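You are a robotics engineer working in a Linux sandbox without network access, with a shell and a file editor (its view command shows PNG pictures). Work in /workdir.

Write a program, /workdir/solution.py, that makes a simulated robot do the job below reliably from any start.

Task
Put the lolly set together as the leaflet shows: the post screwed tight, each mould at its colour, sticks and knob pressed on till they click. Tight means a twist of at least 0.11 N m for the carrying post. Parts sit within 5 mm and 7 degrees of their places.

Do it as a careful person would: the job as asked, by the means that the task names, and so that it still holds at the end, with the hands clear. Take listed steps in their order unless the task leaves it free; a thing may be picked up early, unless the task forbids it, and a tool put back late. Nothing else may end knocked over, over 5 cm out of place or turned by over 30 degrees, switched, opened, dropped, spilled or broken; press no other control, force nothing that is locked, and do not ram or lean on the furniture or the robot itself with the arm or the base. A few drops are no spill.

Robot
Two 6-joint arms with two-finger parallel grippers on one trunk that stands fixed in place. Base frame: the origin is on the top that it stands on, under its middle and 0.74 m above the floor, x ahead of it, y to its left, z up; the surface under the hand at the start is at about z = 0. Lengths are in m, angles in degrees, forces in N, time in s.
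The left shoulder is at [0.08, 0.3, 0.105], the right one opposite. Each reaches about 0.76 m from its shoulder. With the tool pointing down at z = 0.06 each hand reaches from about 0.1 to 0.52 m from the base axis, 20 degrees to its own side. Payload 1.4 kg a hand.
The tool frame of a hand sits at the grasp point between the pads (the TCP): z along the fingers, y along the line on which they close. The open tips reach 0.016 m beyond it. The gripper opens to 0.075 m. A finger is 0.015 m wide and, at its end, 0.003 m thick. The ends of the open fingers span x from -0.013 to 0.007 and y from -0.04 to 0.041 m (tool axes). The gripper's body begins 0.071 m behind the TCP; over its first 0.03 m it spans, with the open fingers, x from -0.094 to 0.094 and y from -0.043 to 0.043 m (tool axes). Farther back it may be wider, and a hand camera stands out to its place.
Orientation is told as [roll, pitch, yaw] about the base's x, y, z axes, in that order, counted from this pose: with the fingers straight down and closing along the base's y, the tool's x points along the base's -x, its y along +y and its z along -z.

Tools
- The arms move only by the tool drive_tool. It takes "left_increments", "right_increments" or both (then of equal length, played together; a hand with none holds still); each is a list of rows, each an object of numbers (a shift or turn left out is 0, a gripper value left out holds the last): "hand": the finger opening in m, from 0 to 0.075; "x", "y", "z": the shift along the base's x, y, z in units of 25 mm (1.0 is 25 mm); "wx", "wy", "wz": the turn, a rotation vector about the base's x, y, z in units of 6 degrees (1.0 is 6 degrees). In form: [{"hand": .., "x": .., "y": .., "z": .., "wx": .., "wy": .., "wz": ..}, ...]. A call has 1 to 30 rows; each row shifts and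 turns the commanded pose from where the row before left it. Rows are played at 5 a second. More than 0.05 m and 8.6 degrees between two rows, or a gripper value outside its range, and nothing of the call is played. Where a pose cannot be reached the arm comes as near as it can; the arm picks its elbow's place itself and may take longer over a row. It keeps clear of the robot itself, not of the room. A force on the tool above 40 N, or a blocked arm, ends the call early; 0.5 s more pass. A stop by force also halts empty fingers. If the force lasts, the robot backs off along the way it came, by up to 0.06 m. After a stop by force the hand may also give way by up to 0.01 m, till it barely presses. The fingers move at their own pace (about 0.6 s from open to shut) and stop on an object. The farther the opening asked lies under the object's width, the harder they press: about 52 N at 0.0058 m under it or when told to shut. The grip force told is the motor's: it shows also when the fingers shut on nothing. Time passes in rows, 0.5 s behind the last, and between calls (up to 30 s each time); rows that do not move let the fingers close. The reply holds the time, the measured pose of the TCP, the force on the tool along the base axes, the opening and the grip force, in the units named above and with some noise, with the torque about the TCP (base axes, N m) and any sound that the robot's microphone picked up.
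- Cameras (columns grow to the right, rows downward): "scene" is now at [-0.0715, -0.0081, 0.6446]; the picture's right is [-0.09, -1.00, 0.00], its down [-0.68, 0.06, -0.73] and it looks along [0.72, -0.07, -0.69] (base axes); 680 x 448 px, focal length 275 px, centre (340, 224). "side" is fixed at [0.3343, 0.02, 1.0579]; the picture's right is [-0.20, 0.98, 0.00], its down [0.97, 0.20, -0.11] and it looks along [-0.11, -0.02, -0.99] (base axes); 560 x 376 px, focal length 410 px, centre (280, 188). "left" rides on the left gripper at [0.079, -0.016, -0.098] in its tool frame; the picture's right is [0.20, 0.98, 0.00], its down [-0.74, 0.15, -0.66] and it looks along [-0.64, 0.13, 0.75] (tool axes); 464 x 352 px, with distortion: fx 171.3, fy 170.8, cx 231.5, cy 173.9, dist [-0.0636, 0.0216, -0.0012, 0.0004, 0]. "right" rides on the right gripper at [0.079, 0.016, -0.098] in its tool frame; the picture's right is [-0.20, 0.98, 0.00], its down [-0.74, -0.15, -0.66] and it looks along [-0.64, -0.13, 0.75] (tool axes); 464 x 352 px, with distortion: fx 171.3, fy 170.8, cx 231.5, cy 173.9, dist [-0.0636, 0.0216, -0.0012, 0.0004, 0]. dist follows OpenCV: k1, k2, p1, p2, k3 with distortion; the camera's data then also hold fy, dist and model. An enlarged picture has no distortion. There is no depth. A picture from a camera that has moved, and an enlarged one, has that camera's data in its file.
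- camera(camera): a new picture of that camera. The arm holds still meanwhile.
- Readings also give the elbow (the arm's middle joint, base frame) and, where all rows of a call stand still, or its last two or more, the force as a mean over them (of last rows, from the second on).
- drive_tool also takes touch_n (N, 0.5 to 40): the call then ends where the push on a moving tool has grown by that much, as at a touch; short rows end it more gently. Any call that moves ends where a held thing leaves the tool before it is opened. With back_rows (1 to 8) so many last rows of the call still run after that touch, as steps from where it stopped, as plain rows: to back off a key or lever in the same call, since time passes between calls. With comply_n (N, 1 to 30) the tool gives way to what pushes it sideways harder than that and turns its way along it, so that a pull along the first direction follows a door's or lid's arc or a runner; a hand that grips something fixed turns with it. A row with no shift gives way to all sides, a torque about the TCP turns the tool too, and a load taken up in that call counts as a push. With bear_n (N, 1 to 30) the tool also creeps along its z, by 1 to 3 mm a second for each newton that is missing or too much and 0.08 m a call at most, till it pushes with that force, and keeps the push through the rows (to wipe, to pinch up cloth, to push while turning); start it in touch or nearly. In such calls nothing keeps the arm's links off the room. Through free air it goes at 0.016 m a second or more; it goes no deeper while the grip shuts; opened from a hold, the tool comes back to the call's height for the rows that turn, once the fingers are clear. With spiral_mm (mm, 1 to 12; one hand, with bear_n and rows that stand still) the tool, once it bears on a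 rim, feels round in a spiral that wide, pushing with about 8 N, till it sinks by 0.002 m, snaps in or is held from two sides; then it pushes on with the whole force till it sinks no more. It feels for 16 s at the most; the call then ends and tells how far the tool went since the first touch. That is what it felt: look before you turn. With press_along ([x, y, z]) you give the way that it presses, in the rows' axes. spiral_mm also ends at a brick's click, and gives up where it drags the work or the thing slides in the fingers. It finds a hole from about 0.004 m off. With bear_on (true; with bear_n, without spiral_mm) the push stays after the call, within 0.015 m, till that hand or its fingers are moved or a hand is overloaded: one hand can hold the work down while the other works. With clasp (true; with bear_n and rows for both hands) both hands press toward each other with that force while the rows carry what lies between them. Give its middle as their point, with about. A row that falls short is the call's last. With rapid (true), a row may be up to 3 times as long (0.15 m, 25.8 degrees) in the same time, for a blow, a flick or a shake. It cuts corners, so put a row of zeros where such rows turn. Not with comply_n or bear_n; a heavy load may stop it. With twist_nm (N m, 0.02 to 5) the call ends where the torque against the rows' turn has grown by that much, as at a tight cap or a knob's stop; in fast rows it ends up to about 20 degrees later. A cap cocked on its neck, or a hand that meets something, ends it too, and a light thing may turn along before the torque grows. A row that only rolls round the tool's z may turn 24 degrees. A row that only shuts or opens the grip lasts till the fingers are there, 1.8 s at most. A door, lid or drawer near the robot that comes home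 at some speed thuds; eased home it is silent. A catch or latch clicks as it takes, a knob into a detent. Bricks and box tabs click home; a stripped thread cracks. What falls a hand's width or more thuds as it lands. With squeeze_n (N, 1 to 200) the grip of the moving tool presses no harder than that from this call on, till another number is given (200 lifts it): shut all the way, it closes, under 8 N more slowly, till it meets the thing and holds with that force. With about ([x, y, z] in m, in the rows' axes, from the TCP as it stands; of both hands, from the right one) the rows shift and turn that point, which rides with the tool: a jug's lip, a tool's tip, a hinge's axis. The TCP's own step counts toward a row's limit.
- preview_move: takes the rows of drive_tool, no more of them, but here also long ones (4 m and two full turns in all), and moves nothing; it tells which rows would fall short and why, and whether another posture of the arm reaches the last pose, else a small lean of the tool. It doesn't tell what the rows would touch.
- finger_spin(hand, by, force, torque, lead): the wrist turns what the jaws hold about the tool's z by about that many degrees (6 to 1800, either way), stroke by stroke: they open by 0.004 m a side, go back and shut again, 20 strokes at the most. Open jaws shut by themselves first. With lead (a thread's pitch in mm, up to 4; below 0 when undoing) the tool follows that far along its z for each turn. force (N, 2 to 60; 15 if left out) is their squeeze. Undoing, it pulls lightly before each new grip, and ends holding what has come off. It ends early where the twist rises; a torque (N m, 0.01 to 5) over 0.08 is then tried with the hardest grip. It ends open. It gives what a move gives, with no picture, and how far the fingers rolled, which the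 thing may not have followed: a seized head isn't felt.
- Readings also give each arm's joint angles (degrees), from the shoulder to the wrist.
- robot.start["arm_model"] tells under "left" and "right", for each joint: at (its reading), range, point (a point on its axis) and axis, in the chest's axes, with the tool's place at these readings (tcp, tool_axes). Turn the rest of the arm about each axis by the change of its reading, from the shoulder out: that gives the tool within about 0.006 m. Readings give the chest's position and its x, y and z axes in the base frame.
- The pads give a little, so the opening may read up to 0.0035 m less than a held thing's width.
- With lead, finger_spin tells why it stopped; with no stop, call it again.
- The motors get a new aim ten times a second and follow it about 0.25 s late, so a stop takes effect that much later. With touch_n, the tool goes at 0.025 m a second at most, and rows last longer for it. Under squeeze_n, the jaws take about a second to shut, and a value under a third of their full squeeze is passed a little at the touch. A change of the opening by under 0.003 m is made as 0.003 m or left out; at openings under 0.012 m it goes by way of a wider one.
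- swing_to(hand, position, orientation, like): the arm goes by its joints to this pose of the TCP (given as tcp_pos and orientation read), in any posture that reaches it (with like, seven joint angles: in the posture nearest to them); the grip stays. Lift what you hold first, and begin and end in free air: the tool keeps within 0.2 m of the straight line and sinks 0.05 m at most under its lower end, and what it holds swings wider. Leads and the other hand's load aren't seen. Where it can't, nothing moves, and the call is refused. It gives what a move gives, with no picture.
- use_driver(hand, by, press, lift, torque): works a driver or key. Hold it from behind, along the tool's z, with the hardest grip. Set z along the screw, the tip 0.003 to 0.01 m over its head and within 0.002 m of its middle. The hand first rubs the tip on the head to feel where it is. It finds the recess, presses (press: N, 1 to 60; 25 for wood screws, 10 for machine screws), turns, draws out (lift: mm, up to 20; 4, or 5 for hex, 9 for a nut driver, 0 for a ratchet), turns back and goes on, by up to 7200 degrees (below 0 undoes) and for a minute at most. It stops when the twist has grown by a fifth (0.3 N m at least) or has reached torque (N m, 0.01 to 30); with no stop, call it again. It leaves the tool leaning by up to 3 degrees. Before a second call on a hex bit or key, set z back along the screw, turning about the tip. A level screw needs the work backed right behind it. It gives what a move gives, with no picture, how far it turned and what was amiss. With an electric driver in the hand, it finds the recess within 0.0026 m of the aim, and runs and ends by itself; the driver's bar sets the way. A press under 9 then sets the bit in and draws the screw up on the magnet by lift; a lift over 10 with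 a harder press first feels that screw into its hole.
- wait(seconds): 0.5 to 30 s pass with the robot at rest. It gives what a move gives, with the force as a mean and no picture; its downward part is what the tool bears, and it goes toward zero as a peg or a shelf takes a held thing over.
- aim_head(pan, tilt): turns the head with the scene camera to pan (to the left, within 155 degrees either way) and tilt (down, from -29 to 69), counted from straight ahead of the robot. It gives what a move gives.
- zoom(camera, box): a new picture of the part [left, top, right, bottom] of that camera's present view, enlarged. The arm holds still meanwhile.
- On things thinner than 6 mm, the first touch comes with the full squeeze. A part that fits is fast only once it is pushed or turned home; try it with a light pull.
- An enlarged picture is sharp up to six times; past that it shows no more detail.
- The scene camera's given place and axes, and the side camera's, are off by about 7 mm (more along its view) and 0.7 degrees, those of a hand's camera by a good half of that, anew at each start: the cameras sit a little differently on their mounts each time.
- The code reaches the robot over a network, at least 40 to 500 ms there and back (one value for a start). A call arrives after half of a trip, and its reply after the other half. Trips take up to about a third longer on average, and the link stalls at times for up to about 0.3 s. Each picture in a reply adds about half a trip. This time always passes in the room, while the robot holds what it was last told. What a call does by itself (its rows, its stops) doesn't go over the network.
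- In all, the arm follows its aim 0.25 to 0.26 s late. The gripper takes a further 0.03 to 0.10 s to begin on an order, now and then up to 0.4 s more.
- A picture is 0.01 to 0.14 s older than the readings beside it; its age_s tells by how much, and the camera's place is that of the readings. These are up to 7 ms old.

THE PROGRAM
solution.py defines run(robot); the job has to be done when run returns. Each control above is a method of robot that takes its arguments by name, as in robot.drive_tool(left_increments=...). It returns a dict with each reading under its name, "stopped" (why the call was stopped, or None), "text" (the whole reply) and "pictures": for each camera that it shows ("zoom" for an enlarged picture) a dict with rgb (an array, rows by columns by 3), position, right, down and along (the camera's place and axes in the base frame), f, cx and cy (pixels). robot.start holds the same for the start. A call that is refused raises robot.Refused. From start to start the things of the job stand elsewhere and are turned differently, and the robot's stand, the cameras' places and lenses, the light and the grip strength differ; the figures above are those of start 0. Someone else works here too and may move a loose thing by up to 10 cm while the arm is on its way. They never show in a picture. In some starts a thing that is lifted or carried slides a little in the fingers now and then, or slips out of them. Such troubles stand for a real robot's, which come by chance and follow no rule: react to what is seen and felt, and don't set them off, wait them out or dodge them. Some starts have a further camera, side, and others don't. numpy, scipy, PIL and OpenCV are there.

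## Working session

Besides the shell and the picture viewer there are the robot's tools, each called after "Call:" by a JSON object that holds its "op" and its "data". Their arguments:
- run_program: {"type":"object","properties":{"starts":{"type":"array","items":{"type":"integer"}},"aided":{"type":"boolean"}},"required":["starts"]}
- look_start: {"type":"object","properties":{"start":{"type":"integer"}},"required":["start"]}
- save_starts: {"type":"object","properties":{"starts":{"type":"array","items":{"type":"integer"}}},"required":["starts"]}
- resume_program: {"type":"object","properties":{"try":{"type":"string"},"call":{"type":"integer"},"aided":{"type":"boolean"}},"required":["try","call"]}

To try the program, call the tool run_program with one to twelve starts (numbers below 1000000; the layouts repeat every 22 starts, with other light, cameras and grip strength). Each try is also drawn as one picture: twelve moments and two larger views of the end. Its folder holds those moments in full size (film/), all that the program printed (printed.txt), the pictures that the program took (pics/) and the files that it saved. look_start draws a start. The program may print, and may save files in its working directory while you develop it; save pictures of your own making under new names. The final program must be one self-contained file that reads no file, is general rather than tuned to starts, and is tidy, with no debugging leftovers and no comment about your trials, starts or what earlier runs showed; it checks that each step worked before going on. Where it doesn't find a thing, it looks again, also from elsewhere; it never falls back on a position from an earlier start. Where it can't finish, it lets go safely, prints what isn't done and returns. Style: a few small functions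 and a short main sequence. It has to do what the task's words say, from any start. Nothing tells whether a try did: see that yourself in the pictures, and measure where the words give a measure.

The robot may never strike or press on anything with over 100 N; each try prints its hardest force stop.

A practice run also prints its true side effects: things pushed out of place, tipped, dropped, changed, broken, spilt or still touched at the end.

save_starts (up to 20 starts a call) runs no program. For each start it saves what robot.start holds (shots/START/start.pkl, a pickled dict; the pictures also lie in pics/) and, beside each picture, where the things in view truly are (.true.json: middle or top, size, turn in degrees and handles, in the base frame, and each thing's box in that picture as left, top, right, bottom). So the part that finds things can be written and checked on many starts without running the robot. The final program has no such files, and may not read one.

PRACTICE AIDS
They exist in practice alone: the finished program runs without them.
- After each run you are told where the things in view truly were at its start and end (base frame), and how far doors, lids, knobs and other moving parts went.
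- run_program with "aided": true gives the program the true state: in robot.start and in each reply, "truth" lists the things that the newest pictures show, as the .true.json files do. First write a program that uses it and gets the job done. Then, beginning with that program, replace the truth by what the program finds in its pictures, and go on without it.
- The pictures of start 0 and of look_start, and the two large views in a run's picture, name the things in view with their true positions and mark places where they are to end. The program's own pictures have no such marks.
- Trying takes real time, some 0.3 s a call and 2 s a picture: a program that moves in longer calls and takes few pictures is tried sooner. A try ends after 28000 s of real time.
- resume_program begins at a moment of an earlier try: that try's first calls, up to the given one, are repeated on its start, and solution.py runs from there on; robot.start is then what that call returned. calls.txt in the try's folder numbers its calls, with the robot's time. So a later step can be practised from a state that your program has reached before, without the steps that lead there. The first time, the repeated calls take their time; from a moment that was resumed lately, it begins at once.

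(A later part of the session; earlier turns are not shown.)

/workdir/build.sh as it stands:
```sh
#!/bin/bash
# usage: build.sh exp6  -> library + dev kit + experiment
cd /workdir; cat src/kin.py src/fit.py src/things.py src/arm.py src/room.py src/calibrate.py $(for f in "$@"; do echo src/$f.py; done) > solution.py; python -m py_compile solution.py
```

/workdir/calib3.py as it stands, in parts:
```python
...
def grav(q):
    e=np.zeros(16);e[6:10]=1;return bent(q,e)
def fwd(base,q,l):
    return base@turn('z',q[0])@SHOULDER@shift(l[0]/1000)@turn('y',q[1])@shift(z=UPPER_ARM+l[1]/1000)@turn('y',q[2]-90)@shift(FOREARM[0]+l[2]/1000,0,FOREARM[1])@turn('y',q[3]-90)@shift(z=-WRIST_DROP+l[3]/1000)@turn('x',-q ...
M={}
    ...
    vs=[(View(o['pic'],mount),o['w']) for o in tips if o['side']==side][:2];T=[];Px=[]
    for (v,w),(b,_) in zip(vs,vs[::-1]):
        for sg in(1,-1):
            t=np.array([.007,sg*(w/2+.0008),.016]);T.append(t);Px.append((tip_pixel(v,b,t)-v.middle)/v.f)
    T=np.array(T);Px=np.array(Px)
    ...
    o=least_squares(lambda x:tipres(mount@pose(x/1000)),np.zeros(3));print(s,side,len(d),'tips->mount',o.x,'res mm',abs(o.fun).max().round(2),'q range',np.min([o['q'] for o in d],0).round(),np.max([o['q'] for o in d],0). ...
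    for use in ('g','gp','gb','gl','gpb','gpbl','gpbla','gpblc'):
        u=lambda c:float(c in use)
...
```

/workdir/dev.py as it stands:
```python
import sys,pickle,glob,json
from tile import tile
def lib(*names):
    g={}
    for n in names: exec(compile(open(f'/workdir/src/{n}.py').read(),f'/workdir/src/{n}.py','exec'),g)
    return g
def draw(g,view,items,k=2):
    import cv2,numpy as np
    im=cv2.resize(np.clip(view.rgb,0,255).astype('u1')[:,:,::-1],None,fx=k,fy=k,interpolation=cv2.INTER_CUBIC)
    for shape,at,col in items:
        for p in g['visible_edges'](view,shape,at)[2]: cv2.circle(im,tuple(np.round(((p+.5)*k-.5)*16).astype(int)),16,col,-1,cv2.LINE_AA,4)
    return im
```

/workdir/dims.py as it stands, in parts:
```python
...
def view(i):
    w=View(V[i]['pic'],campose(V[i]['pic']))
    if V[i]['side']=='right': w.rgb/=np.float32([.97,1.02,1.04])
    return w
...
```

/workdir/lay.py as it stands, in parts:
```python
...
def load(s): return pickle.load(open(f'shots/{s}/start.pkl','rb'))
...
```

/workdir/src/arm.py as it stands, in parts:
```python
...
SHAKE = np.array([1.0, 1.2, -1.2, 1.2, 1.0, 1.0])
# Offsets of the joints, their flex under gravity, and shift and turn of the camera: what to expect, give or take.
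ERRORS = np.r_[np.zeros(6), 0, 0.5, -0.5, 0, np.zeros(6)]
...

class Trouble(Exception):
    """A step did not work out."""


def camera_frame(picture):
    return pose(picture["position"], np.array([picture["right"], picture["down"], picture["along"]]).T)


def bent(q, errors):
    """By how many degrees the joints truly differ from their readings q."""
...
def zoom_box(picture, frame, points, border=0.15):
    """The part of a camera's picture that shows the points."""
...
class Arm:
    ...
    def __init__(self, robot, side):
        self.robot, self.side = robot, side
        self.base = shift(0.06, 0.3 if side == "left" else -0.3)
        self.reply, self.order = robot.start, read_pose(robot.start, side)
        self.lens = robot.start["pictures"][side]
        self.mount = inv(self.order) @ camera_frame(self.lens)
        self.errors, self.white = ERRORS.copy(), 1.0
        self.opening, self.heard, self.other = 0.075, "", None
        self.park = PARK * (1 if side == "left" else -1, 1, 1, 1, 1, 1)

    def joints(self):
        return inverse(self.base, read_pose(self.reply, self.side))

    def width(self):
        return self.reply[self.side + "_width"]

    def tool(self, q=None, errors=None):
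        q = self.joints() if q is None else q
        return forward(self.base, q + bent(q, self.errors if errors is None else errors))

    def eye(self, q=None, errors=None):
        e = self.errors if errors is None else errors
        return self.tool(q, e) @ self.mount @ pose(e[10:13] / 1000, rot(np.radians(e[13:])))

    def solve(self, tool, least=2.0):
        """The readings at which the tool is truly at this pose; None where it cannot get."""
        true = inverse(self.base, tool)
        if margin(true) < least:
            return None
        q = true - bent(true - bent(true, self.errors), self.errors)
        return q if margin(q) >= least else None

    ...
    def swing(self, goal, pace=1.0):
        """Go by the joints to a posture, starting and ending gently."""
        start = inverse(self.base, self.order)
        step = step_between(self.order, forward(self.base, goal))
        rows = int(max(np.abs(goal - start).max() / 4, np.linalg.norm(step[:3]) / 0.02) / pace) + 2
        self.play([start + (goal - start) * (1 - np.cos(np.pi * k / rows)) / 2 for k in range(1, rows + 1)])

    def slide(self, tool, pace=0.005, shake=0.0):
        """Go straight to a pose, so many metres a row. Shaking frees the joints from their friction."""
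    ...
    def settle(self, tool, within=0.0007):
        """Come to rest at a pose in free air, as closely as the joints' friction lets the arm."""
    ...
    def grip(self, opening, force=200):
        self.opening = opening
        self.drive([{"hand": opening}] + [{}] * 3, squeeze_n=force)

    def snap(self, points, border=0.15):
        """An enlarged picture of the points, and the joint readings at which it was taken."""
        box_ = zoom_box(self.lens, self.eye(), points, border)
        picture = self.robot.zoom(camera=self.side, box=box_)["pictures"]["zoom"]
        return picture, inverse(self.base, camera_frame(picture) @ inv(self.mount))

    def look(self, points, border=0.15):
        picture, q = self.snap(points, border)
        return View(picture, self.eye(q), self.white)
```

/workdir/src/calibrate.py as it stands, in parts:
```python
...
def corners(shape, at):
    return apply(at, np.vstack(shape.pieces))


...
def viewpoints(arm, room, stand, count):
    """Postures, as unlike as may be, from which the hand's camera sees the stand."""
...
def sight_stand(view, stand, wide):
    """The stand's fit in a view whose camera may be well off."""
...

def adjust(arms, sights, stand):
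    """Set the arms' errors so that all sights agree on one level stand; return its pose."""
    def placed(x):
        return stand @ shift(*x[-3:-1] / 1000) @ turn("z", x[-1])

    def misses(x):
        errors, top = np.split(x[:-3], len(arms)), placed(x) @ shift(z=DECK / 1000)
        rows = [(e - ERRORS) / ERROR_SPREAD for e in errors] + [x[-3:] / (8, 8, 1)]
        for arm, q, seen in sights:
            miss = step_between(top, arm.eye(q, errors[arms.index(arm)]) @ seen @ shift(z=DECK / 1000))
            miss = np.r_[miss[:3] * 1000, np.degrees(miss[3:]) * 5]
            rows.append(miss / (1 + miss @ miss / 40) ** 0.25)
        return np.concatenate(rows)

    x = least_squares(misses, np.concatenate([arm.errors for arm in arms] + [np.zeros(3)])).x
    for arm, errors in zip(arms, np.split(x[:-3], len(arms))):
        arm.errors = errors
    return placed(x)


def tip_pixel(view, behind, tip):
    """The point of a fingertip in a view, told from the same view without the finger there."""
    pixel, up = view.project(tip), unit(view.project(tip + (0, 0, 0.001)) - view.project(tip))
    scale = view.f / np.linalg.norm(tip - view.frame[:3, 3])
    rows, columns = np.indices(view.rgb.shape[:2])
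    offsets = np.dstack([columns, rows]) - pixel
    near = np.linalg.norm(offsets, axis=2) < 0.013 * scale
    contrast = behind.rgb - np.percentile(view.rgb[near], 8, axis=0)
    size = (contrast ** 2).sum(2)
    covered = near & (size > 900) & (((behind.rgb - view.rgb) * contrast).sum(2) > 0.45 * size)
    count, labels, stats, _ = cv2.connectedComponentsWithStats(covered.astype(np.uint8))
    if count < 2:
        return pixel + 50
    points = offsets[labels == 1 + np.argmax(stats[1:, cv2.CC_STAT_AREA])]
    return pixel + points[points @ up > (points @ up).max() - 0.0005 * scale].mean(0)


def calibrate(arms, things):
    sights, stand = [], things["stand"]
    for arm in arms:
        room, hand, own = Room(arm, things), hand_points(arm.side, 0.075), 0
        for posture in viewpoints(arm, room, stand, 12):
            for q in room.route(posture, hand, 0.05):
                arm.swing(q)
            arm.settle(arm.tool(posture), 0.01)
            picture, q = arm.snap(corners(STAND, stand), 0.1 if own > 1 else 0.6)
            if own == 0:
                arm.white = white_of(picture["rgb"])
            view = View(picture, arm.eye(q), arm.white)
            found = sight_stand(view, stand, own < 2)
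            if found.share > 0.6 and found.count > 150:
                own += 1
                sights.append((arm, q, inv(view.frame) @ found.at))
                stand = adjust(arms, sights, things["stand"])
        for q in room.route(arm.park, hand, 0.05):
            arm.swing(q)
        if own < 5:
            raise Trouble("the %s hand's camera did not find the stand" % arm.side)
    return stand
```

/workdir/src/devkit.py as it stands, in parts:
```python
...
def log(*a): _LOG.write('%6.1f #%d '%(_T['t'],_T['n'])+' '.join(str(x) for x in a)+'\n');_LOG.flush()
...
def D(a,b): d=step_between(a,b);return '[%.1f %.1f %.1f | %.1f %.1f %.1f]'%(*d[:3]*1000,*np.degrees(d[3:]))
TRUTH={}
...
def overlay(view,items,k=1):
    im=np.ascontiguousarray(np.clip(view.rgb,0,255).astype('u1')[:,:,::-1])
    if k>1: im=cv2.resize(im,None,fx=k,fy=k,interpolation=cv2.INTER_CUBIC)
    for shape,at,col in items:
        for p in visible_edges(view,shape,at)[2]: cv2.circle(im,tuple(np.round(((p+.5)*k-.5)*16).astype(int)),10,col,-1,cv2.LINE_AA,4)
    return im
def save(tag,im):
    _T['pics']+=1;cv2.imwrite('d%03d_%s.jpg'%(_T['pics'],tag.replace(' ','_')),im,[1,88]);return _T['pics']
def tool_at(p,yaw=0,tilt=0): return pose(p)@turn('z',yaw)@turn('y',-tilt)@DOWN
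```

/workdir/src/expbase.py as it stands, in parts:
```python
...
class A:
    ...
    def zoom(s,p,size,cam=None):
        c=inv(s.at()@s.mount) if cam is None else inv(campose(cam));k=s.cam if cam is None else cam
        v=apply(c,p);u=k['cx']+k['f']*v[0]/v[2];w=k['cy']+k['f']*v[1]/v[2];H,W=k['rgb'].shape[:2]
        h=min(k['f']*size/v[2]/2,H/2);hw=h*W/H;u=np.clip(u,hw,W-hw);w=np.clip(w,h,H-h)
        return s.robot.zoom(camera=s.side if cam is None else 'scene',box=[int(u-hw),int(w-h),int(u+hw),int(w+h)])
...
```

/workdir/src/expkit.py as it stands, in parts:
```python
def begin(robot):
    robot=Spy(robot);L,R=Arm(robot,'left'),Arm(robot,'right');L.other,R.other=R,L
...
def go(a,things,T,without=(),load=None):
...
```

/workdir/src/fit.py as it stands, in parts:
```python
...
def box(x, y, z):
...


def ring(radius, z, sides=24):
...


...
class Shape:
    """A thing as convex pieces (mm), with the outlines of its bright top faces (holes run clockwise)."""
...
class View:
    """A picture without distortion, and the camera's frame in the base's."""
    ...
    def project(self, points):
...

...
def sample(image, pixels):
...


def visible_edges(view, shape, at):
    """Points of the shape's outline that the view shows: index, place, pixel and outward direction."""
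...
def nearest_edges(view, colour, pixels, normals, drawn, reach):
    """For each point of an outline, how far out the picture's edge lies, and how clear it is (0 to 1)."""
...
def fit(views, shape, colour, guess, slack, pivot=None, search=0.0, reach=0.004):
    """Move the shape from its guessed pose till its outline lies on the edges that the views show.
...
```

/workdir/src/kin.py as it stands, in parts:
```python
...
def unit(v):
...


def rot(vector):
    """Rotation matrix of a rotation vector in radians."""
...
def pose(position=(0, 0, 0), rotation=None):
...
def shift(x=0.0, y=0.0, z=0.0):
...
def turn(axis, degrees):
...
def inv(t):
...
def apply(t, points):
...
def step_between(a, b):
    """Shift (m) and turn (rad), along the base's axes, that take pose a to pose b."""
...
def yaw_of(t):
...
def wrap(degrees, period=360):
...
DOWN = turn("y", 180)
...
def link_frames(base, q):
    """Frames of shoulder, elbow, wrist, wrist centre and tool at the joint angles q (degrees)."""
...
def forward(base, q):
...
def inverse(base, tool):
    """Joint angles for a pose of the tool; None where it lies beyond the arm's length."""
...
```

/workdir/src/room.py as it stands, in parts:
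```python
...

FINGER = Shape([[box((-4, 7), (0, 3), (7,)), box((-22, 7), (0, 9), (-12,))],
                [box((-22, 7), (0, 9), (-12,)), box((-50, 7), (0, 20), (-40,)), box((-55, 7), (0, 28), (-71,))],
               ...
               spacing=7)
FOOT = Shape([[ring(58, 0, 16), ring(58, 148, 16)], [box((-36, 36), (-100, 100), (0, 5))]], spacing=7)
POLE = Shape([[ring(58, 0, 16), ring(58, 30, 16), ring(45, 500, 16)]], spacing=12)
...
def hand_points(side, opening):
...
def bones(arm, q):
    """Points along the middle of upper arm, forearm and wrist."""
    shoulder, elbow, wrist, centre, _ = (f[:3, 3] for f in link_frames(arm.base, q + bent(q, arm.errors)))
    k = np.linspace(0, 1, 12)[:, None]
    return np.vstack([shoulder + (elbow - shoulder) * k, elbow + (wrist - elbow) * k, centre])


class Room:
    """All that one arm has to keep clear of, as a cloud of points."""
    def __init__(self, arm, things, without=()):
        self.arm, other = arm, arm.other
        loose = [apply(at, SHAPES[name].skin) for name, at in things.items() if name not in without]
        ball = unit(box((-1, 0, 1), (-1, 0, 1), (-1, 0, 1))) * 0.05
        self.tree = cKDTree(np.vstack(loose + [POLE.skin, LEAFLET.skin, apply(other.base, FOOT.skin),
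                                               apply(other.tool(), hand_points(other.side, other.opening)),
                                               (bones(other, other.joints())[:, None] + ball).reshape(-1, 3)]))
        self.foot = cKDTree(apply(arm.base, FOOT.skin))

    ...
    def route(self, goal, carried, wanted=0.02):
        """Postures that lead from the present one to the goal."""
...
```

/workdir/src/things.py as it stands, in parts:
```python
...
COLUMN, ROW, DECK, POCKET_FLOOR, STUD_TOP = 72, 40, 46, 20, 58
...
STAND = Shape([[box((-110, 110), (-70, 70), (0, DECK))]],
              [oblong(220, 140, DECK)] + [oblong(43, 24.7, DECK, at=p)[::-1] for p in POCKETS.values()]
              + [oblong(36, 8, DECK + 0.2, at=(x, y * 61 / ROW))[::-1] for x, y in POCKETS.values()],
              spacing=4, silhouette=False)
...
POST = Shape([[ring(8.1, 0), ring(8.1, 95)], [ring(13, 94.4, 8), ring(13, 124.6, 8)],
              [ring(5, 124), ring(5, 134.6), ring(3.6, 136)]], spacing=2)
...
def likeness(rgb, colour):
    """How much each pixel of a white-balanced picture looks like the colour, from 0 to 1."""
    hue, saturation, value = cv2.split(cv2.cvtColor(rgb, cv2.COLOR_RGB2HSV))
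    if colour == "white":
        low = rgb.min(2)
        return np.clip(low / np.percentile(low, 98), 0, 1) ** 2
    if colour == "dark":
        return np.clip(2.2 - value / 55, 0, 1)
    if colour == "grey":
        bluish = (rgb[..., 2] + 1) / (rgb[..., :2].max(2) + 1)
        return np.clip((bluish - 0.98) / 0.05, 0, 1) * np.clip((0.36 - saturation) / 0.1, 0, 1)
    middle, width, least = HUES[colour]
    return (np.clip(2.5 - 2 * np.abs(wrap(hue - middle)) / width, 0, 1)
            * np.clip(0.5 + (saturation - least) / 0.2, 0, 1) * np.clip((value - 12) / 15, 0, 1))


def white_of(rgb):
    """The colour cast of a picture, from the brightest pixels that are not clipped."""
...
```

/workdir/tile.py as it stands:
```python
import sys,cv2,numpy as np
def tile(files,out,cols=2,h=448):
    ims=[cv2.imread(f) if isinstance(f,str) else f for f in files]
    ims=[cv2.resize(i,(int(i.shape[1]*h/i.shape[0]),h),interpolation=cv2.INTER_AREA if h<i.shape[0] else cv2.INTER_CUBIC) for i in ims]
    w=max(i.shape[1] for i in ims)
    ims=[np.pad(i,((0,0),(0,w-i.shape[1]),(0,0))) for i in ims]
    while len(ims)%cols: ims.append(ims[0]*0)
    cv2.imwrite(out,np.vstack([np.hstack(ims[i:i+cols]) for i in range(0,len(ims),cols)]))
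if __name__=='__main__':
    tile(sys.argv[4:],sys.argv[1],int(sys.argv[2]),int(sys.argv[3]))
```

View /tmp/a.png

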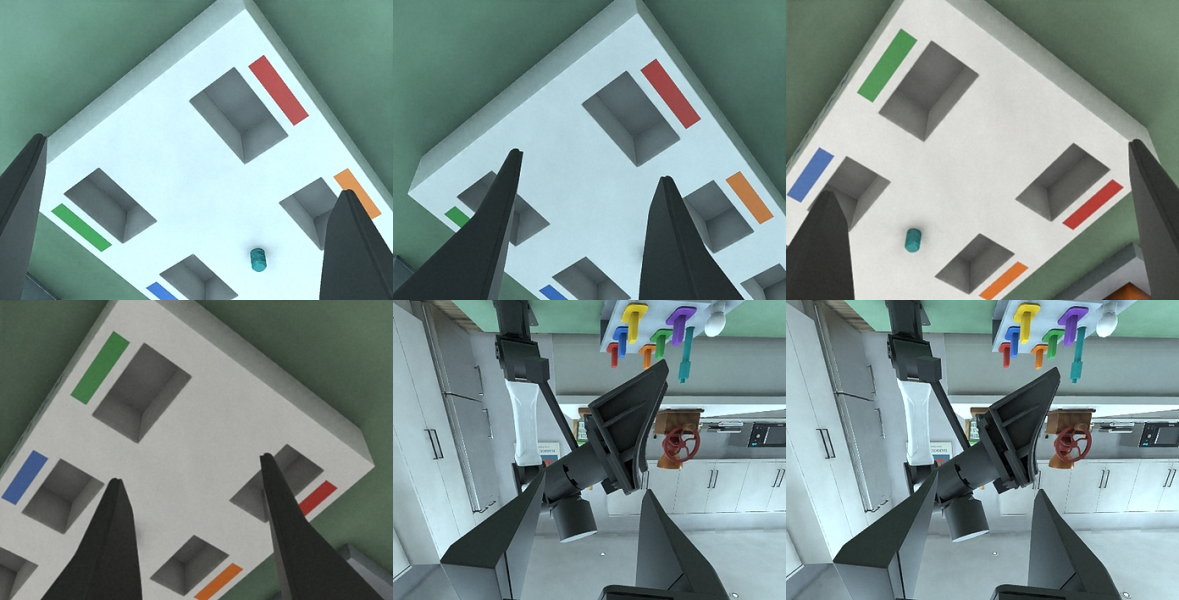

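```bash
cd /workdir; python - <<'E'
s=open('src/calibrate.py').read()
a=s.index('def tip_pixel');b=s.index('def calibrate(')
s=s[:a]+'''def tip_pixel(view, tip):
    """The point of a dark fingertip that the view shows against the stand."""
    pixel = view.project(tip)
    up = unit(view.project(tip + (0, 0, 0.001)) - pixel)
    scale = view.f / np.linalg.norm(tip - view.frame[:3, 3])
    offsets = np.dstack(np.indices(view.rgb.shape[:2])[::-1]) - pixel
    near, value = np.linalg.norm(offsets, axis=2) < 0.012 * scale, view.rgb.max(2)
    dark = near & (value < 1.4 * np.percentile(value[near], 3) + 22)
    _, labels, stats, _ = cv2.connectedComponentsWithStats(dark.astype(np.uint8))
    points = offsets[labels == 1 + np.argmax(stats[1:, cv2.CC_STAT_AREA])]
    return pixel + points[points @ up > (points @ up).max() - 0.0005 * scale].mean(0)


'''+s[b:]
open('src/calibrate.py','w').write(s)
s=open('calib3.py').read()
s=s.replace("zip(vs,vs[::-1])","zip(vs[1:],vs)").replace("tip_pixel(v,b,t)","tip_pixel(v,t)").replace("('g','gp','gb','gl','gpb','gpbl','gpbla','gpblc')","('gpb','gpbl')")
s+='''
def model(x,q,base,mount):
    return fwd(base@pose(x[18:21]/1000,rot(np.radians([x[21],x[22],0]))),q+x[:6]+x[12:18]*grav(q),np.zeros(6)),mount@pose(x[6:9]/1000,rot(np.radians(x[9:12])))
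ims=[]
for s in (9,16):
  out,tips,side_=pickle.load(open(f'runs/012_start{s}/cal.pkl','rb'));o=side_[1]
  print([M[s,k,'gpb'][6:12] for k in('left','right')])
  t,m=model(M[s,'left','gpb'],o['ql'],shift(.06,.3),out[0]['mount']);v=View(o['pic'],t@m);tr,_=model(M[s,'right','gpb'],o['qr'],shift(.06,-.3),out[-1]['mount'])
  xx,zz=np.meshgrid(np.arange(120,-130,-.4),np.arange(-190,30,.4));p=apply(tr,np.stack([xx,np.full(xx.shape,12.),zz],-1)/1000)
  if abs(apply(inv(tr),v.frame[:3,3])[1])>0: p=apply(tr,np.stack([xx,np.full(xx.shape,12.*np.sign(apply(inv(tr),v.frame[:3,3])[1])),zz],-1)/1000)
  print(apply(inv(tr),v.frame[:3,3]))
  im=np.clip(255*(sample(v.rgb,v.project(p))/255)**.6,0,255).astype('u1')[:,:,::-1].copy()
  for x in range(120,-130,-20): im[::3,int((120-x)/.4)]=(0,0,255) if x==0 else (0,200,0)
  for z in range(-180,30,20): im[int((z+190)/.4),::3]=(0,0,255) if z==0 else (0,200,0)
  ims.append(im)
tile(ims,'/tmp/a.png',2,550)
'''
open('calib3.py','w').write(s)
E
python calib3.py
```

```text
9 left 36 tips->mount [ 0.89  0.05 -2.5 ] res mm 0.11 q range [ -73.  -47.   53.   23.  -42. -103.] [-12.  24. 134.  80.  58. 107.]
   gpb     32 cv12 [0.52 0.58 0.55 0.11 0.07 0.08] g[ 0.04  0.02  0.52 -1.5 ] p[ 7.46 -0.43 12.76] b[-0.   -0.61]
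   gpbl    22 cv12 [0.42 0.51 0.44 0.11 0.05 0.07] g[ 0.05 -0.03  0.47 -1.08] p[ 7.63 -0.36  9.96] b[ 0.09 -0.53] l[1.28 0.16 0.61 0.17 0.15 2.4 ]
9 right 36 tips->mount [-2.1  -5.56 12.03] res mm 0.18 q range [   8.  -50.   59.   21.  -51. -106.] [ 71.  23. 137.  79.  43. 110.]
   gpb     65 cv12 [0.88 1.19 1.06 0.22 0.12 0.1 ] g[ 0.01  0.09  0.41 -1.5 ] p[17.16  6.08 11.57] b[ 0.3  -1.04]
   gpbl    57 cv12 [0.89 1.27 1.08 0.17 0.12 0.11] g[ 0.03  0.03  0.33 -1.15] p[16.72  5.51  8.2 ] b[ 0.22 -0.98] l[ 1.92  1.12  1.24  0.55 -3.73  6.71]
16 left 36 tips->mount [  3.19   4.57 -11.39] res mm 2.32 q range [ -71.  -46.   49.   21.  -42. -103.] [-14.  26. 133.  81.  59. 107.]
   gpb     41 cv12 [0.83 1.04 0.54 0.11 0.1  0.14] g[ 0.04  0.01  0.13 -0.56] p[7.19 0.1  8.19] b[ 0.33 -0.38]
   gpbl    36 cv12 [0.71 0.97 0.64 0.11 0.09 0.11] g[ 0.04  0.02  0.26 -0.72] p[6.62 0.9  9.43] b[ 0.27 -0.42] l[ 0.68 -0.19  0.02 -0.39  3.73 -6.55]
16 right 36 tips->mount [-0.88  2.21  5.06] res mm 8.46 q range [   7.  -50.   60.   22.  -50. -109.] [ 75.  23. 136.  80.  49.  93.]
   gpb    181 cv12 [1.42 1.62 1.48 0.29 0.21 0.17] g[ 0.05  0.05 -0.39  0.34] p[2.75 0.78 2.05] b[-0.4  -0.67]
   gpbl    76 cv12 [1.09 1.32 1.62 0.25 0.18 0.12] g[ 0.05  0.12  0.11 -0.81] p[ 0.49 -1.09  9.73] b[-0.14 -0.91] l[-0.22  0.21 -0.21 -1.18 -2.98 -5.03]
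[array([ 0.96,  0.22, -5.4 , -0.23, -0.17,  0.33]), array([-3.56, -3.3 , -3.76,  0.12,  1.03, -1.43])]
[-0.04  0.27 -0.01]
[array([-0.7 ,  1.13,  5.56, -0.32,  1.99, -1.95]), array([ 4.2 ,  2.64, -1.59,  0.15, -2.13,  2.68])]
[-0.08  0.25 -0.  ]
```

View /tmp/a.png

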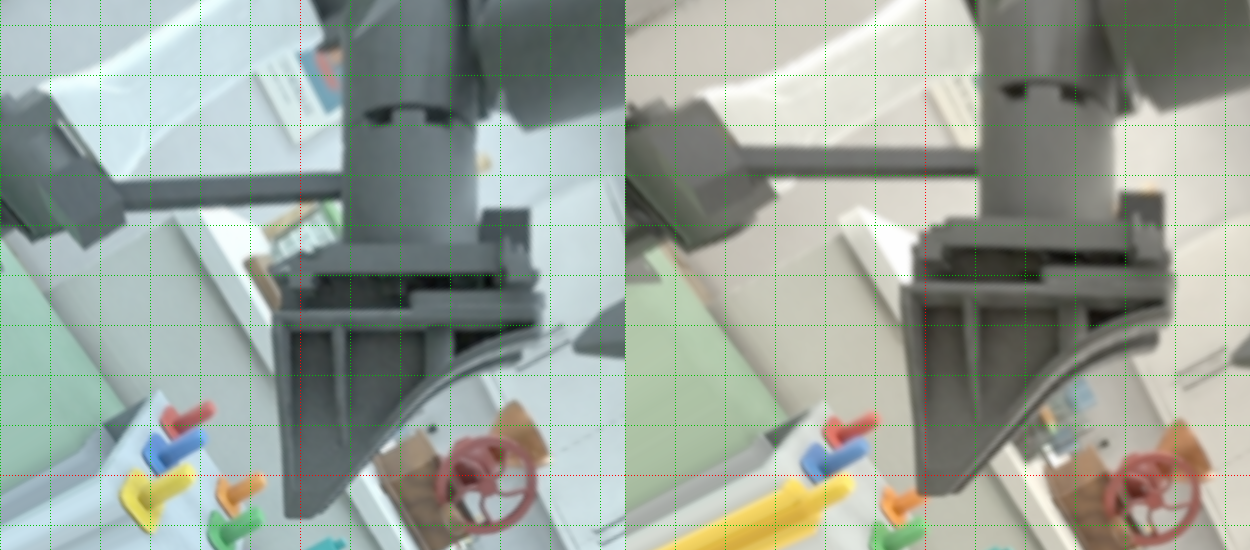

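```bash
cd /workdir; python - <<'E'
import sys;sys.path[:0]=['/workdir']
from dev import *
g=lib('kin','fit','things','arm','room','calibrate');globals().update(g)
ims=[]
for s in(9,16):
  out,tips,side=pickle.load(open(f'runs/012_start{s}/cal.pkl','rb'))
  for o in tips[1::3]+tips[0::3]:
    v=View(o['pic'],o['mount'])
    for sg in(1,-1):
        t=np.array([.007,sg*(o['w']/2+.0008),.016]);p=tip_pixel(v,t);e=v.project(t)
        im=cv2.getRectSubPix(o['pic']['rgb'][:,:,::-1].copy(),(120,120),tuple(e));im=cv2.resize(im,None,fx=2,fy=2)
        cv2.circle(im,tuple(((p-e+60)*2).astype(int)),2,(0,0,255),-1);ims.append(im)
tile(ims,'/tmp/a.png',8,180)
E
```

```text
(no output)
```

View /tmp/a.png

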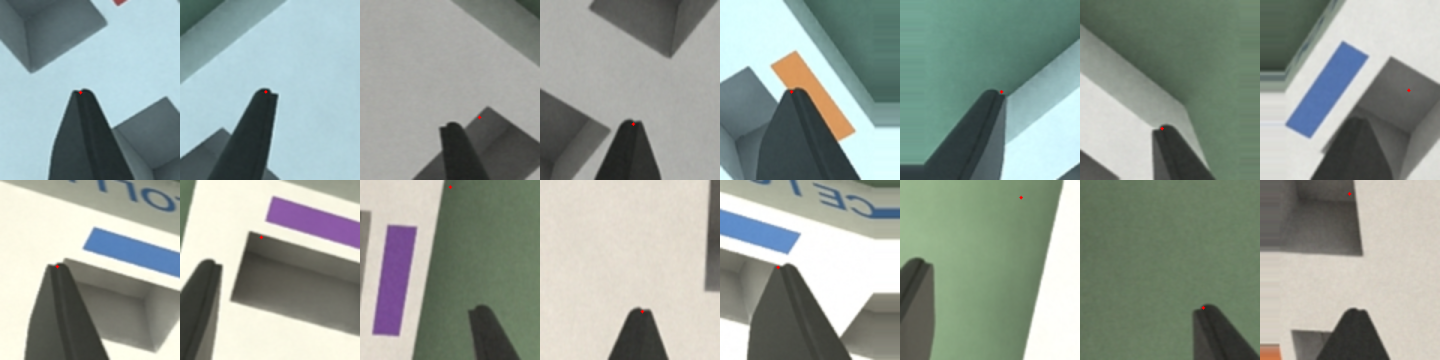

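```bash
cd /workdir; sed -i 's|        return np.clip(2.2 - value / 55, 0, 1)|        return np.clip(1.5 - (value - np.percentile(value, 2)) / 40, 0, 1)|' src/things.py
cat > /tmp/an.py <<'E'
import sys;sys.path[:0]=['/workdir']
from dev import *
g=lib('kin','fit','things','arm','room');globals().update(g)
np.set_printoptions(precision=2,suppress=True,linewidth=200)
sets={}
for s in (1,9):
  for o in pickle.load(open(f'runs/006_start{s}/views.pkl','rb')):
    if o['name']=='tips' and o['width']>.02: sets.setdefault((s,o['side'],6),[]).append((View(o['pic'],inv(o['tool'])@camera_frame(o['pic'])),o['width']*500))
for s in(9,16):
  for o in pickle.load(open(f'runs/012_start{s}/cal.pkl','rb'))[1]: sets.setdefault((s,o['side'],12),[]).append((View(o['pic'],o['mount']),o['w']*500))
def tips(d,w):
    return Shape([[box((d[0],7),(s*(w+d[5]),s*(w+d[1])),(16,)),box((d[2],),(s*(w+d[5]),s*(w+d[3])),(0,)),box((d[4],),(s*(w+d[5]),s*(w+d[3])),(0,))] for s in(1,-1)],spacing=1)
def tips(d,w,cut=True):
    sh=Shape([[box((d[0],7),(s*w,s*(w+d[1])),(16,)),box((d[2],7),(s*w,s*(w+d[3])),(0,)),box((d[4],7),(s*w,s*(w+d[5])),(-30,))] for s in(1,-1)],spacing=1)
    keep=sh.points[:,2]>0
    for a in('points','tangents','first','second','outward','drawn'): setattr(sh,a,getattr(sh,a)[keep])
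    return sh
d=np.array([-8,2.4,-22,4.7,-46,8]);at={}
def run(d,show=False):
    c=[];ims=[]
    for k,vs in sets.items():
        for j,(v,w) in enumerate(vs[:2]):
            sh=tips(d,w);first=(k,j) not in at
            f=fit([v],sh,'dark',at.get((k,j),np.eye(4)),(6,6,8,.01,.01,.01),search=.012 if first else 0,reach=.002 if first else .0008);at[k,j]=f.at
            i,p,px,n=visible_edges(v,sh,f.at);m,cl=nearest_edges(v,'dark',px,n,sh.drawn[i],4);c.append(np.average(np.minimum(m**2,3),weights=cl+.02))
            if show:
                print(k,round(w),f.at[:3,3]*1000,'%.2f %.2f'%(f.share,c[-1]))
                if j==1:
                    im=draw(g,v,[(sh,f.at,(0,0,255))],2);e=v.project(apply(f.at,(0,0,.008)))*2;ims.append(cv2.getRectSubPix(im,(int(v.f*.85),int(v.f*.45)),tuple(e)))
    if show: tile(ims,'/tmp/a.png',4,190)
    return np.mean(c)+np.mean([np.sum((at[k,0]-at[k,1])[:3,3]**2)**.5*100 for k in sets])
best=run(d)
for step in(1,.5):
  for i in range(6):
    for sg in(1,-1):
      while True:
        e=d.copy();e[i]+=sg*step*(1.5,.3,2,.4,4,1)[i];keep=dict(at);c=run(e)
        if c<best: best,d=c,e
        else: at=keep;break
print(d,best);at={};run(d,True)
E
time python /tmp/an.py
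```

```text
[ -5.75   1.35 -20.     4.7  -34.     8.  ] 0.6953095475407997
(1, 'left', 6) 38 [-2.38 -2.65 -6.66] 0.71 0.48
(1, 'left', 6) 15 [-2.26 -2.75 -6.66] 0.74 0.60
(1, 'right', 6) 38 [-3.74 -1.16  0.5 ] 0.92 0.39
(1, 'right', 6) 15 [-3.54 -0.97  0.44] 0.77 0.57
(9, 'left', 6) 38 [-2.41  0.29  6.33] 0.78 0.42
(9, 'left', 6) 15 [-0.95 -0.32  3.37] 0.64 1.01
(9, 'right', 6) 38 [-5.24 -1.14  2.05] 0.92 0.27
(9, 'right', 6) 15 [-4.6  -0.97  1.12] 0.73 0.66
(9, 'left', 12) 38 [-2.53  0.2   6.05] 0.92 0.52
(9, 'left', 12) 18 [-1.   -0.36  3.74] 0.67 0.97
(9, 'right', 12) 38 [-4.47 -1.51  2.26] 0.84 0.49
(9, 'right', 12) 18 [-4.45 -1.36  1.57] 0.73 0.63
(16, 'left', 12) 38 [ 0.62 -3.94  1.71] 0.46 0.19
(16, 'left', 12) 18 [-2.9  -3.72  8.2 ] 0.51 0.49
(16, 'right', 12) 38 [-0.46  2.3  -7.32] 0.92 0.55
(16, 'right', 12) 18 [-0.16  2.35 -7.47] 0.78 0.64
real	0m44.553s
user	0m44.483s
sys	0m0.232s
```

View /tmp/a.png

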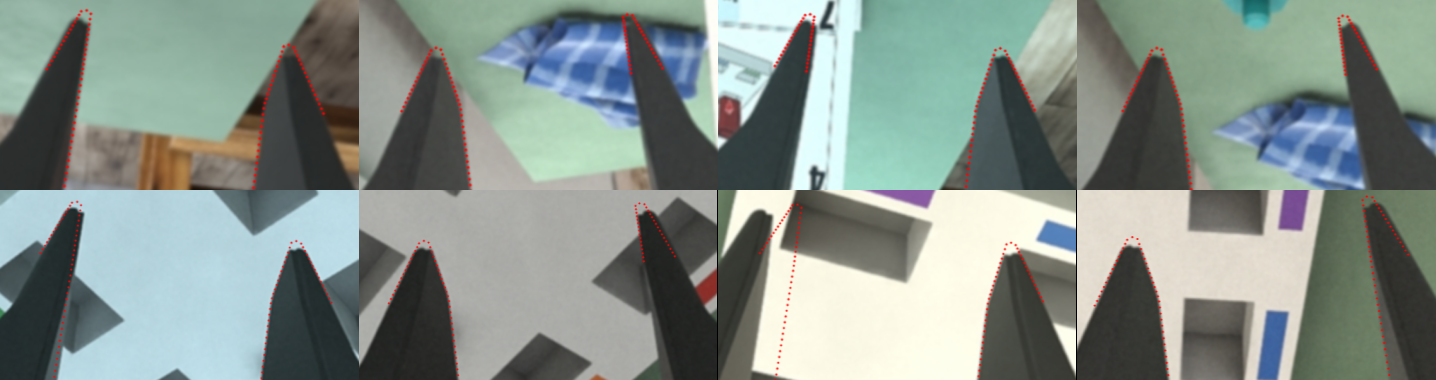

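```bash
cd /workdir; cat > calib4.py <<'E'
import sys;sys.path[:0]=['/workdir']
from dev import *
g=lib('kin','fit','things','arm','room','calibrate');globals().update(g)
np.set_printoptions(precision=2,suppress=True,linewidth=220)
def grav(q):
    e=np.zeros(16);e[6:10]=1;return bent(q,e)[1:5]
mean=np.r_[np.zeros(6),.04,.03,.3,-.8,np.zeros(6),0,0,9.5,0,-.6]
sd=np.r_[2,2,4,4,2,2,.04,.08,.2,.4,4,4,5,.4,.4,.4,10,10,2,.3,.4]
for s in (9,16):
  out,tips,side_=pickle.load(open(f'runs/012_start{s}/cal.pkl','rb'))
  for side in('left','right'):
    d=[o for o in out if o['side']==side and o['share']>.8];base=shift(.06,.3 if side=='left' else -.3);mount=d[0]['mount']
    def model(x,q):
        return forward(base@pose(x[16:19]/1000,rot(np.radians([x[19],x[20],0]))),q+x[:6]+np.r_[0,x[6:10]*grav(q),0]),mount@pose(x[10:13]/1000,rot(np.radians(x[13:16])))
    def err(x,d):
        r=[]
        for o in d:
            t,m=model(x,o['q']);e=step_between(o['S']@shift(z=.046),t@m@o['seen']@shift(z=.046));r.append(np.r_[e[:3]*1000,np.degrees(e[3:])*5]/.6)
        return np.array(r)
    def res(x,d): return np.r_[err(x,d).ravel(),(x-mean)/sd]
    tip=lambda x:(apply(mount@inv(model(x,d[0]['q'])[1]),(.007,0,.016))-(.007,0,.016))*1000
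    x=least_squares(res,mean,args=(d,)).x;print(s,side,'rms',err(x,d).std(0)*.6/[1,1,1,5,5,5],'tip',tip(x),'\n   ',x)
    xs=[least_squares(res,x,args=(d[k::3],),max_nfev=5).x for k in range(3)]
    print('    12-view tips',*[tip(y) for y in xs],'cv',np.vstack([err(y,[o for i,o in enumerate(d) if i%3!=k]) for k,y in enumerate(xs)]).std(0)*.6/[1,1,1,5,5,5])
E
python calib4.py
```

```text
9 left rms [0.33 0.31 0.32 0.08 0.05 0.07] tip [-2.75  0.34  6.81] 
    [-0.61  0.11  0.06  1.8  -0.72  2.64  0.04 -0.01  0.37 -1.13  0.14  1.9  -7.01 -0.21  0.01  0.15  9.32 -0.56 10.58  0.08 -0.54]
    12-view tips [-2.72  0.32  6.71] [-2.56  0.37  6.94] [-2.98  0.19  7.16] cv [0.41 0.41 0.35 0.09 0.05 0.07]
9 right rms [0.52 0.38 0.36 0.09 0.07 0.09] tip [-5.39 -1.87  3.5 ] 
    [ 0.04  0.56  0.23  4.91  2.69 -2.44  0.02  0.03  0.27 -0.98  1.02 -1.7  -6.34  0.11 -0.09 -0.24 19.81  6.05  8.88  0.21 -0.89]
    12-view tips [-5.44 -1.87  3.47] [-5.46 -1.86  3.16] [-5.29 -1.95  3.63] cv [0.62 0.43 0.54 0.1  0.08 0.1 ]
16 left rms [0.38 0.38 0.26 0.06 0.06 0.09] tip [ 4.8  -6.75 -5.39] 
    [-0.22  0.16 -0.41  1.61  0.02  0.2   0.04  0.03  0.27 -1.06  5.14  0.4   7.94 -0.29  0.21  0.05  7.19  1.54 10.82  0.19 -0.54]
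    12-view tips [ 4.7  -6.7  -5.08] [ 4.82 -6.64 -5.31] [ 4.84 -6.86 -5.23] cv [0.42 0.45 0.32 0.07 0.07 0.09]
16 right rms [0.4  0.43 0.38 0.05 0.06 0.08] tip [-0.71  1.42 -5.35] 
    [ 0.18  0.06  0.43 -0.51  0.93  4.12  0.05  0.05  0.25 -1.1  -1.37 -3.76  3.77  0.02 -0.09  0.18  0.41 -2.33 11.1  -0.01 -0.93]
    12-view tips [-0.79  1.5  -4.9 ] [-0.62  1.46 -4.88] [-0.67  1.22 -5.17] cv [0.48 0.46 0.5  0.08 0.08 0.09]
```

```bash
cd /workdir
python - <<'E'
s=open('src/arm.py').read()
a=s.index('# Offsets of the joints');b=s.index('class Trouble')
s=s[:a]+'''# What the readings leave out, give or take: the joints' offsets and their flex under gravity, shift and turn of the
# hand's camera, shift and lean of the arm's foot (mm and degrees).
ERRORS = np.r_[0, 0, 0, 0, 0, 0, 0.04, 0.03, 0.3, -1.0, 0, 0, 0, 0, 0, 0, 0, 0, 10, 0, -0.6]
ERROR_SPREAD = np.r_[1, 1, 1, 4, 3, 3, 0.04, 0.06, 0.15, 0.3, 4, 4, 6, 0.4, 0.4, 0.4, 12, 10, 4, 0.3, 0.4]


'''+s[b:]
s=s.replace('''    def tool(self, q=None, errors=None):
        q = self.joints() if q is None else q
        return forward(self.base, q + bent(q, self.errors if errors is None else errors))

    def eye(self, q=None, errors=None):
        e = self.errors if errors is None else errors
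        return self.tool(q, e) @ self.mount @ pose(e[10:13] / 1000, rot(np.radians(e[13:])))
''','''    def set_errors(self, errors):
        self.errors = errors
        self.camera = self.mount @ pose(errors[10:13] / 1000, rot(np.radians(errors[13:16])))
        self.foot = self.base @ pose(errors[16:19] / 1000, rot(np.radians([errors[19], errors[20], 0])))

    def frames(self, q=None):
        q = self.joints() if q is None else q
        return link_frames(self.foot, q + bent(q, self.errors))

    def tool(self, q=None):
        return self.frames(q)[-1]

    def eye(self, q=None):
        return self.tool(q) @ self.camera
''')
s=s.replace("        self.errors, self.white = ERRORS.copy(), 1.0\n","        self.set_errors(ERRORS)\n        self.white = 1.0\n")
s=s.replace("true = inverse(self.base, tool)","true = inverse(self.foot, tool)")
open('src/arm.py','w').write(s)
s=open('src/room.py').read()
a=s.index('FINGER =');b=s.index('FOOT =')
s=s[:a]+'''FINGER = Shape([[box((-9, 7), (0, 2.5), (16,)), box((-22, 7), (0, 5), (0,))],
                [box((-22, 7), (0, 5), (0,)), box((-42, 8), (0, 14), (-24,)), box((-62, 9), (0, 20), (-40,)),
                 box((-62, 10), (0, 26), (-68,))],
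                [box((-62,), (0, 14), (-40, -68)), box((-97,), (0, 14), (-53, -68))]], spacing=4)
PALM = Shape([[box((-97, 10), (-43, 43), (-66, -96))], [box((-94, -70), (-25, 25), (-96, -108))],
              [ring(29, -96, 12) - (44, 0, 0), ring(29, -170, 12) - (44, 0, 0)]], spacing=9)
CAMERA = Shape([[box((68, 108), (-3, 35), (-93, -133))], [box((-15,), (-6, 6), (-108, -122)), box((80,), (8, 22), (-106, -120))]],
               spacing=7)
'''+s[b:]
s=s.replace("link_frames(arm.base, q + bent(q, arm.errors))","arm.frames(q)").replace("apply(other.base, FOOT","apply(other.foot, FOOT").replace("apply(arm.base, FOOT","apply(arm.foot, FOOT")
s=s.replace("[ring(58, 0, 16), ring(58, 148, 16)], [box((-36, 36), (-100, 100), (0, 5))]","[ring(55, -8, 16), ring(55, 140, 16)], [box((-36, 36), (-100, 100), (-9, -4))]")
open('src/room.py','w').write(s)
s=open('src/things.py').read()
a=s.index('    if colour == "dark"');b=s.index('    if colour == "grey"')
open('src/things.py','w').write(s[:a]+s[b:])
s=open('src/calibrate.py').read()
s=s[:s.index('def adjust')]+'''def adjust(arm, sights, stand):
    """Set the arm's errors so that all its sights of the stand agree with where that is."""
    top = shift(z=DECK / 1000)

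    def misses(errors):
        arm.set_errors(errors)
        rows = [(errors - ERRORS) / ERROR_SPREAD]
        for q, seen in sights:
            miss = step_between(stand @ top, arm.eye(q) @ seen @ top)
            miss = np.r_[miss[:3] * 1000, np.degrees(miss[3:]) * 5] / 0.6
            rows.append(miss / (1 + miss @ miss / 30) ** 0.25)
        return np.concatenate(rows)

    best = least_squares(misses, arm.errors)
    arm.set_errors(best.x)
    return np.linalg.norm(best.fun[len(ERRORS):].reshape(-1, 6), axis=1)


def calibrate(arm, things):
    sights, stand = [], things["stand"]
    room, hand = Room(arm, things), hand_points(arm.side, 0.075)
    for posture in viewpoints(arm, room, stand, 12):
        for q in room.route(posture, hand, 0.05):
            arm.swing(q)
        arm.settle(arm.tool(posture), 0.01)
        picture, q = arm.snap(corners(STAND, stand), 0.1 if len(sights) > 1 else 0.6)
        if not sights:
            arm.white = white_of(picture["rgb"])
        view = View(picture, arm.eye(q), arm.white)
        found = sight_stand(view, stand, len(sights) < 2)
        if found.share > 0.6 and found.count > 150:
            sights.append((q, inv(view.frame) @ found.at))
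            misses = adjust(arm, sights, stand)
    for q in room.route(arm.park, hand, 0.05):
        arm.swing(q)
    if len(sights) < 6:
        raise Trouble("the %s hand's camera did not find the stand" % arm.side)
    return misses
'''
open('src/calibrate.py','w').write(s)
E
cat > src/exp8.py <<'E'
def scene(robot,pts,tag):
    p=robot.zoom(camera='scene',box=zoom_box(SC[0],camera_frame(SC[0]),pts,.1))['pictures']['zoom'];save(tag,p['rgb'][:,:,::-1]);return p
def st(a): r=a.reply;return 'F%s M%s dq%s w%.1f'%(np.array(r[a.side+'_wrist_force']),np.array(r[a.side+'_moment']),inverse(a.base,a.order)-a.joints(),a.width()*1000)
def raw(n): t=TRUTH['raw '+n];return t['centre'],t['yaw'],t['tilt']
SC=[]
def run(robot):
    robot,L,R,things=begin(robot);SC.append(robot.camera(camera='scene')['pictures']['scene'])
    log(calibrate(R,things),R.errors)
    # pick the post
    post=things['post'];G=lambda p,yaw,tilt,z: tool_at(apply(p,(0,0,z)),yaw,tilt)
    yaw=wrap(yaw_of(post)+22.5,45)
    T=G(post,yaw,40,.108);R.grip(.05);pre=T@shift(z=-.06)
    go(R,things,pre);R.settle(pre)
    v=R.look(corners(POST,post));f=fit([v],POST,'teal',post,(5,5,3,2,2,20),search=.01);log('post',D(post,f.at),f.share,f.spread,save('post',overlay(v,[(POST,f.at,(0,0,255))],2)))
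    post=f.at;T=G(post,yaw,40,.108);R.slide(T,shake=1);R.settle(T);log('at',D(T,R.tool()));R.grip(0);log(st(R))
    R.slide(shift(z=.05)@T,shake=1);R.settle(shift(z=.05)@T);held=inv(T)@post
    v=R.look(corners(POST,R.tool()@held));f=fit([v],POST,'teal',R.tool()@held,(3,1,3,1,4,1),pivot=R.tool(),search=.005)
    log('held',D(held,inv(R.tool())@f.at),f.share,f.spread,save('held',overlay(v,[(POST,f.at,(0,0,255))],2)));held=inv(R.tool())@f.at
    del things['post'];S=things['stand']
    def want(dz,yaw):
        p=S@shift(z=(DECK+dz)/1000);p=pose(p[:3,3]);t=p@inv(held);return p@turn('z',yaw-yaw_of(t@DOWN))@inv(held)
    go(R,things,want(35,80),load=apply(held,POST.skin));R.settle(want(22,80))
    for k in range(2):
        v=R.look(np.vstack([corners(POST,R.tool()@held),apply(S,box((-.06,.06),(-.06,.06),(.046,)))]),.05);v.blockers=[(POST,R.tool()@held,.002)]
        fs=fit([v],STAND,'white',S,(4,4,2,.3,.3,2),search=.006);v.blockers=[]
        f=fit([v],POST,'teal',R.tool()@held,(1.5,1,1.5,1,2,1),pivot=R.tool(),search=.004)
        log('stand',D(S,fs.at),fs.share,'held',D(held,inv(R.tool())@f.at),f.share,save('hover',overlay(v,[(POST,f.at,(0,0,255)),(STAND,fs.at,(255,0,0))],2)))
        S,held=fs.at,inv(R.tool())@f.at;R.settle(want(20,80));scene(robot,corners(STAND,S),'sc');log('truth post',raw('post'),'mine',apply(R.tool()@held,(0,0,.068))*1000,raw('stand'))
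    for dz in (16,12,8,4,0,-4):
        R.slide(want(dz,80),shake=.8);log('dz',dz,D(want(0,80),R.tool()),st(R))
    scene(robot,corners(POST,R.tool()@held),'in');log(raw('post'),raw('stand'),R.reply['text'][-300:])
    z=(R.tool()@held)[2,3]*1000-DECK
    for k in range(14):
        for y in (50,20,-10):
            R.slide(want(z-3,y),.008);log('  yaw',y,D(want(0,y),R.tool()),st(R))
        z=(R.tool()@held)[2,3]*1000-DECK
        R.grip(.05);scene(robot,corners(STAND,S),'turn');log('stroke',k,raw('post'),raw('stand'))
        for y in (20,50,80): R.slide(want(z,y),.012)
        R.settle(want(z,80));R.grip(0)
E
./build.sh devkit expkit exp8
```

```text
(no output)
```

Call:
{"op": "run_program", "data": {"starts": [9], "aided": true}}

```text
start 9: the program ran to its end; ended at 572 s after 243 calls; force stops 0; side effects: ls post is still touched; picture: runs/013_start9/film.png
truly, at the start (base frame, m): lolly stand middle [0.33, -0.001, 0.023], turned 1.0 degrees; red lolly mould middle [0.389, 0.229, 0.049], turned -92.0 degrees; orange lolly mould middle [0.307, 0.157, 0.049], turned -92.0 degrees; yellow lolly mould middle [0.391, 0.303, 0.049], turned -92.0 degrees; green lolly mould middle [0.309, 0.231, 0.049], turned -92.0 degrees; blue lolly mould middle [0.387, 0.155, 0.049], turned -92.0 degrees; purple lolly mould middle [0.311, 0.305, 0.049], turned -92.0 degrees; carrying post middle [0.442, -0.307, 0.072], turned -94.0 degrees; ball knob middle [0.448, -0.217, 0.056], turned -94.0 degrees; red lolly stick middle [0.277, -0.324, 0.056], turned -94.0 degrees; orange lolly stick middle [0.357, -0.33, 0.056], turned -94.0 degrees; yellow lolly stick middle [0.288, -0.177, 0.056], turned -94.0 degrees; green lolly stick middle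 [0.362, -0.256, 0.056], turned -94.0 degrees; blue lolly stick middle [0.282, -0.25, 0.056], turned -94.0 degrees; purple lolly stick middle [0.368, -0.182, 0.056], turned -94.0 degrees; tall drainer middle [0.367, -0.257, 0.032], turned -94.0 degrees
truly, at the end (base frame, m): lolly stand middle [0.33, -0.001, 0.023], turned -173.0 degrees; red lolly mould middle [0.392, 0.239, 0.049], turned -93.0 degrees; orange lolly mould middle [0.308, 0.169, 0.049], turned -93.0 degrees; yellow lolly mould middle [0.396, 0.313, 0.049], turned -93.0 degrees; green lolly mould middle [0.312, 0.243, 0.049], turned -93.0 degrees; blue lolly mould middle [0.388, 0.165, 0.049], turned -93.0 degrees; purple lolly mould middle [0.316, 0.317, 0.049], turned -93.0 degrees; carrying post middle [0.33, -0.001, 0.102], turned 154.0 degrees; ball knob middle [0.448, -0.218, 0.056], turned -94.0 degrees; red lolly stick middle [0.276, -0.324, 0.056], turned -94.0 degrees; orange lolly stick middle [0.356, -0.33, 0.056], turned -94.0 degrees; yellow lolly stick middle [0.288, -0.176, 0.056], turned -94.0 degrees; green lolly stick middle [0.362, -0.256, 0.056], turned -94.0 degrees; blue lolly stick middle [0.282, -0.25, 0.056], turned -94.0 degrees; purple lolly stick middle [0.367, -0.182, 0.056], turned -94.0 degrees; low drainer middle [0.352, 0.241, 0.007], turned -93.0 degrees
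```

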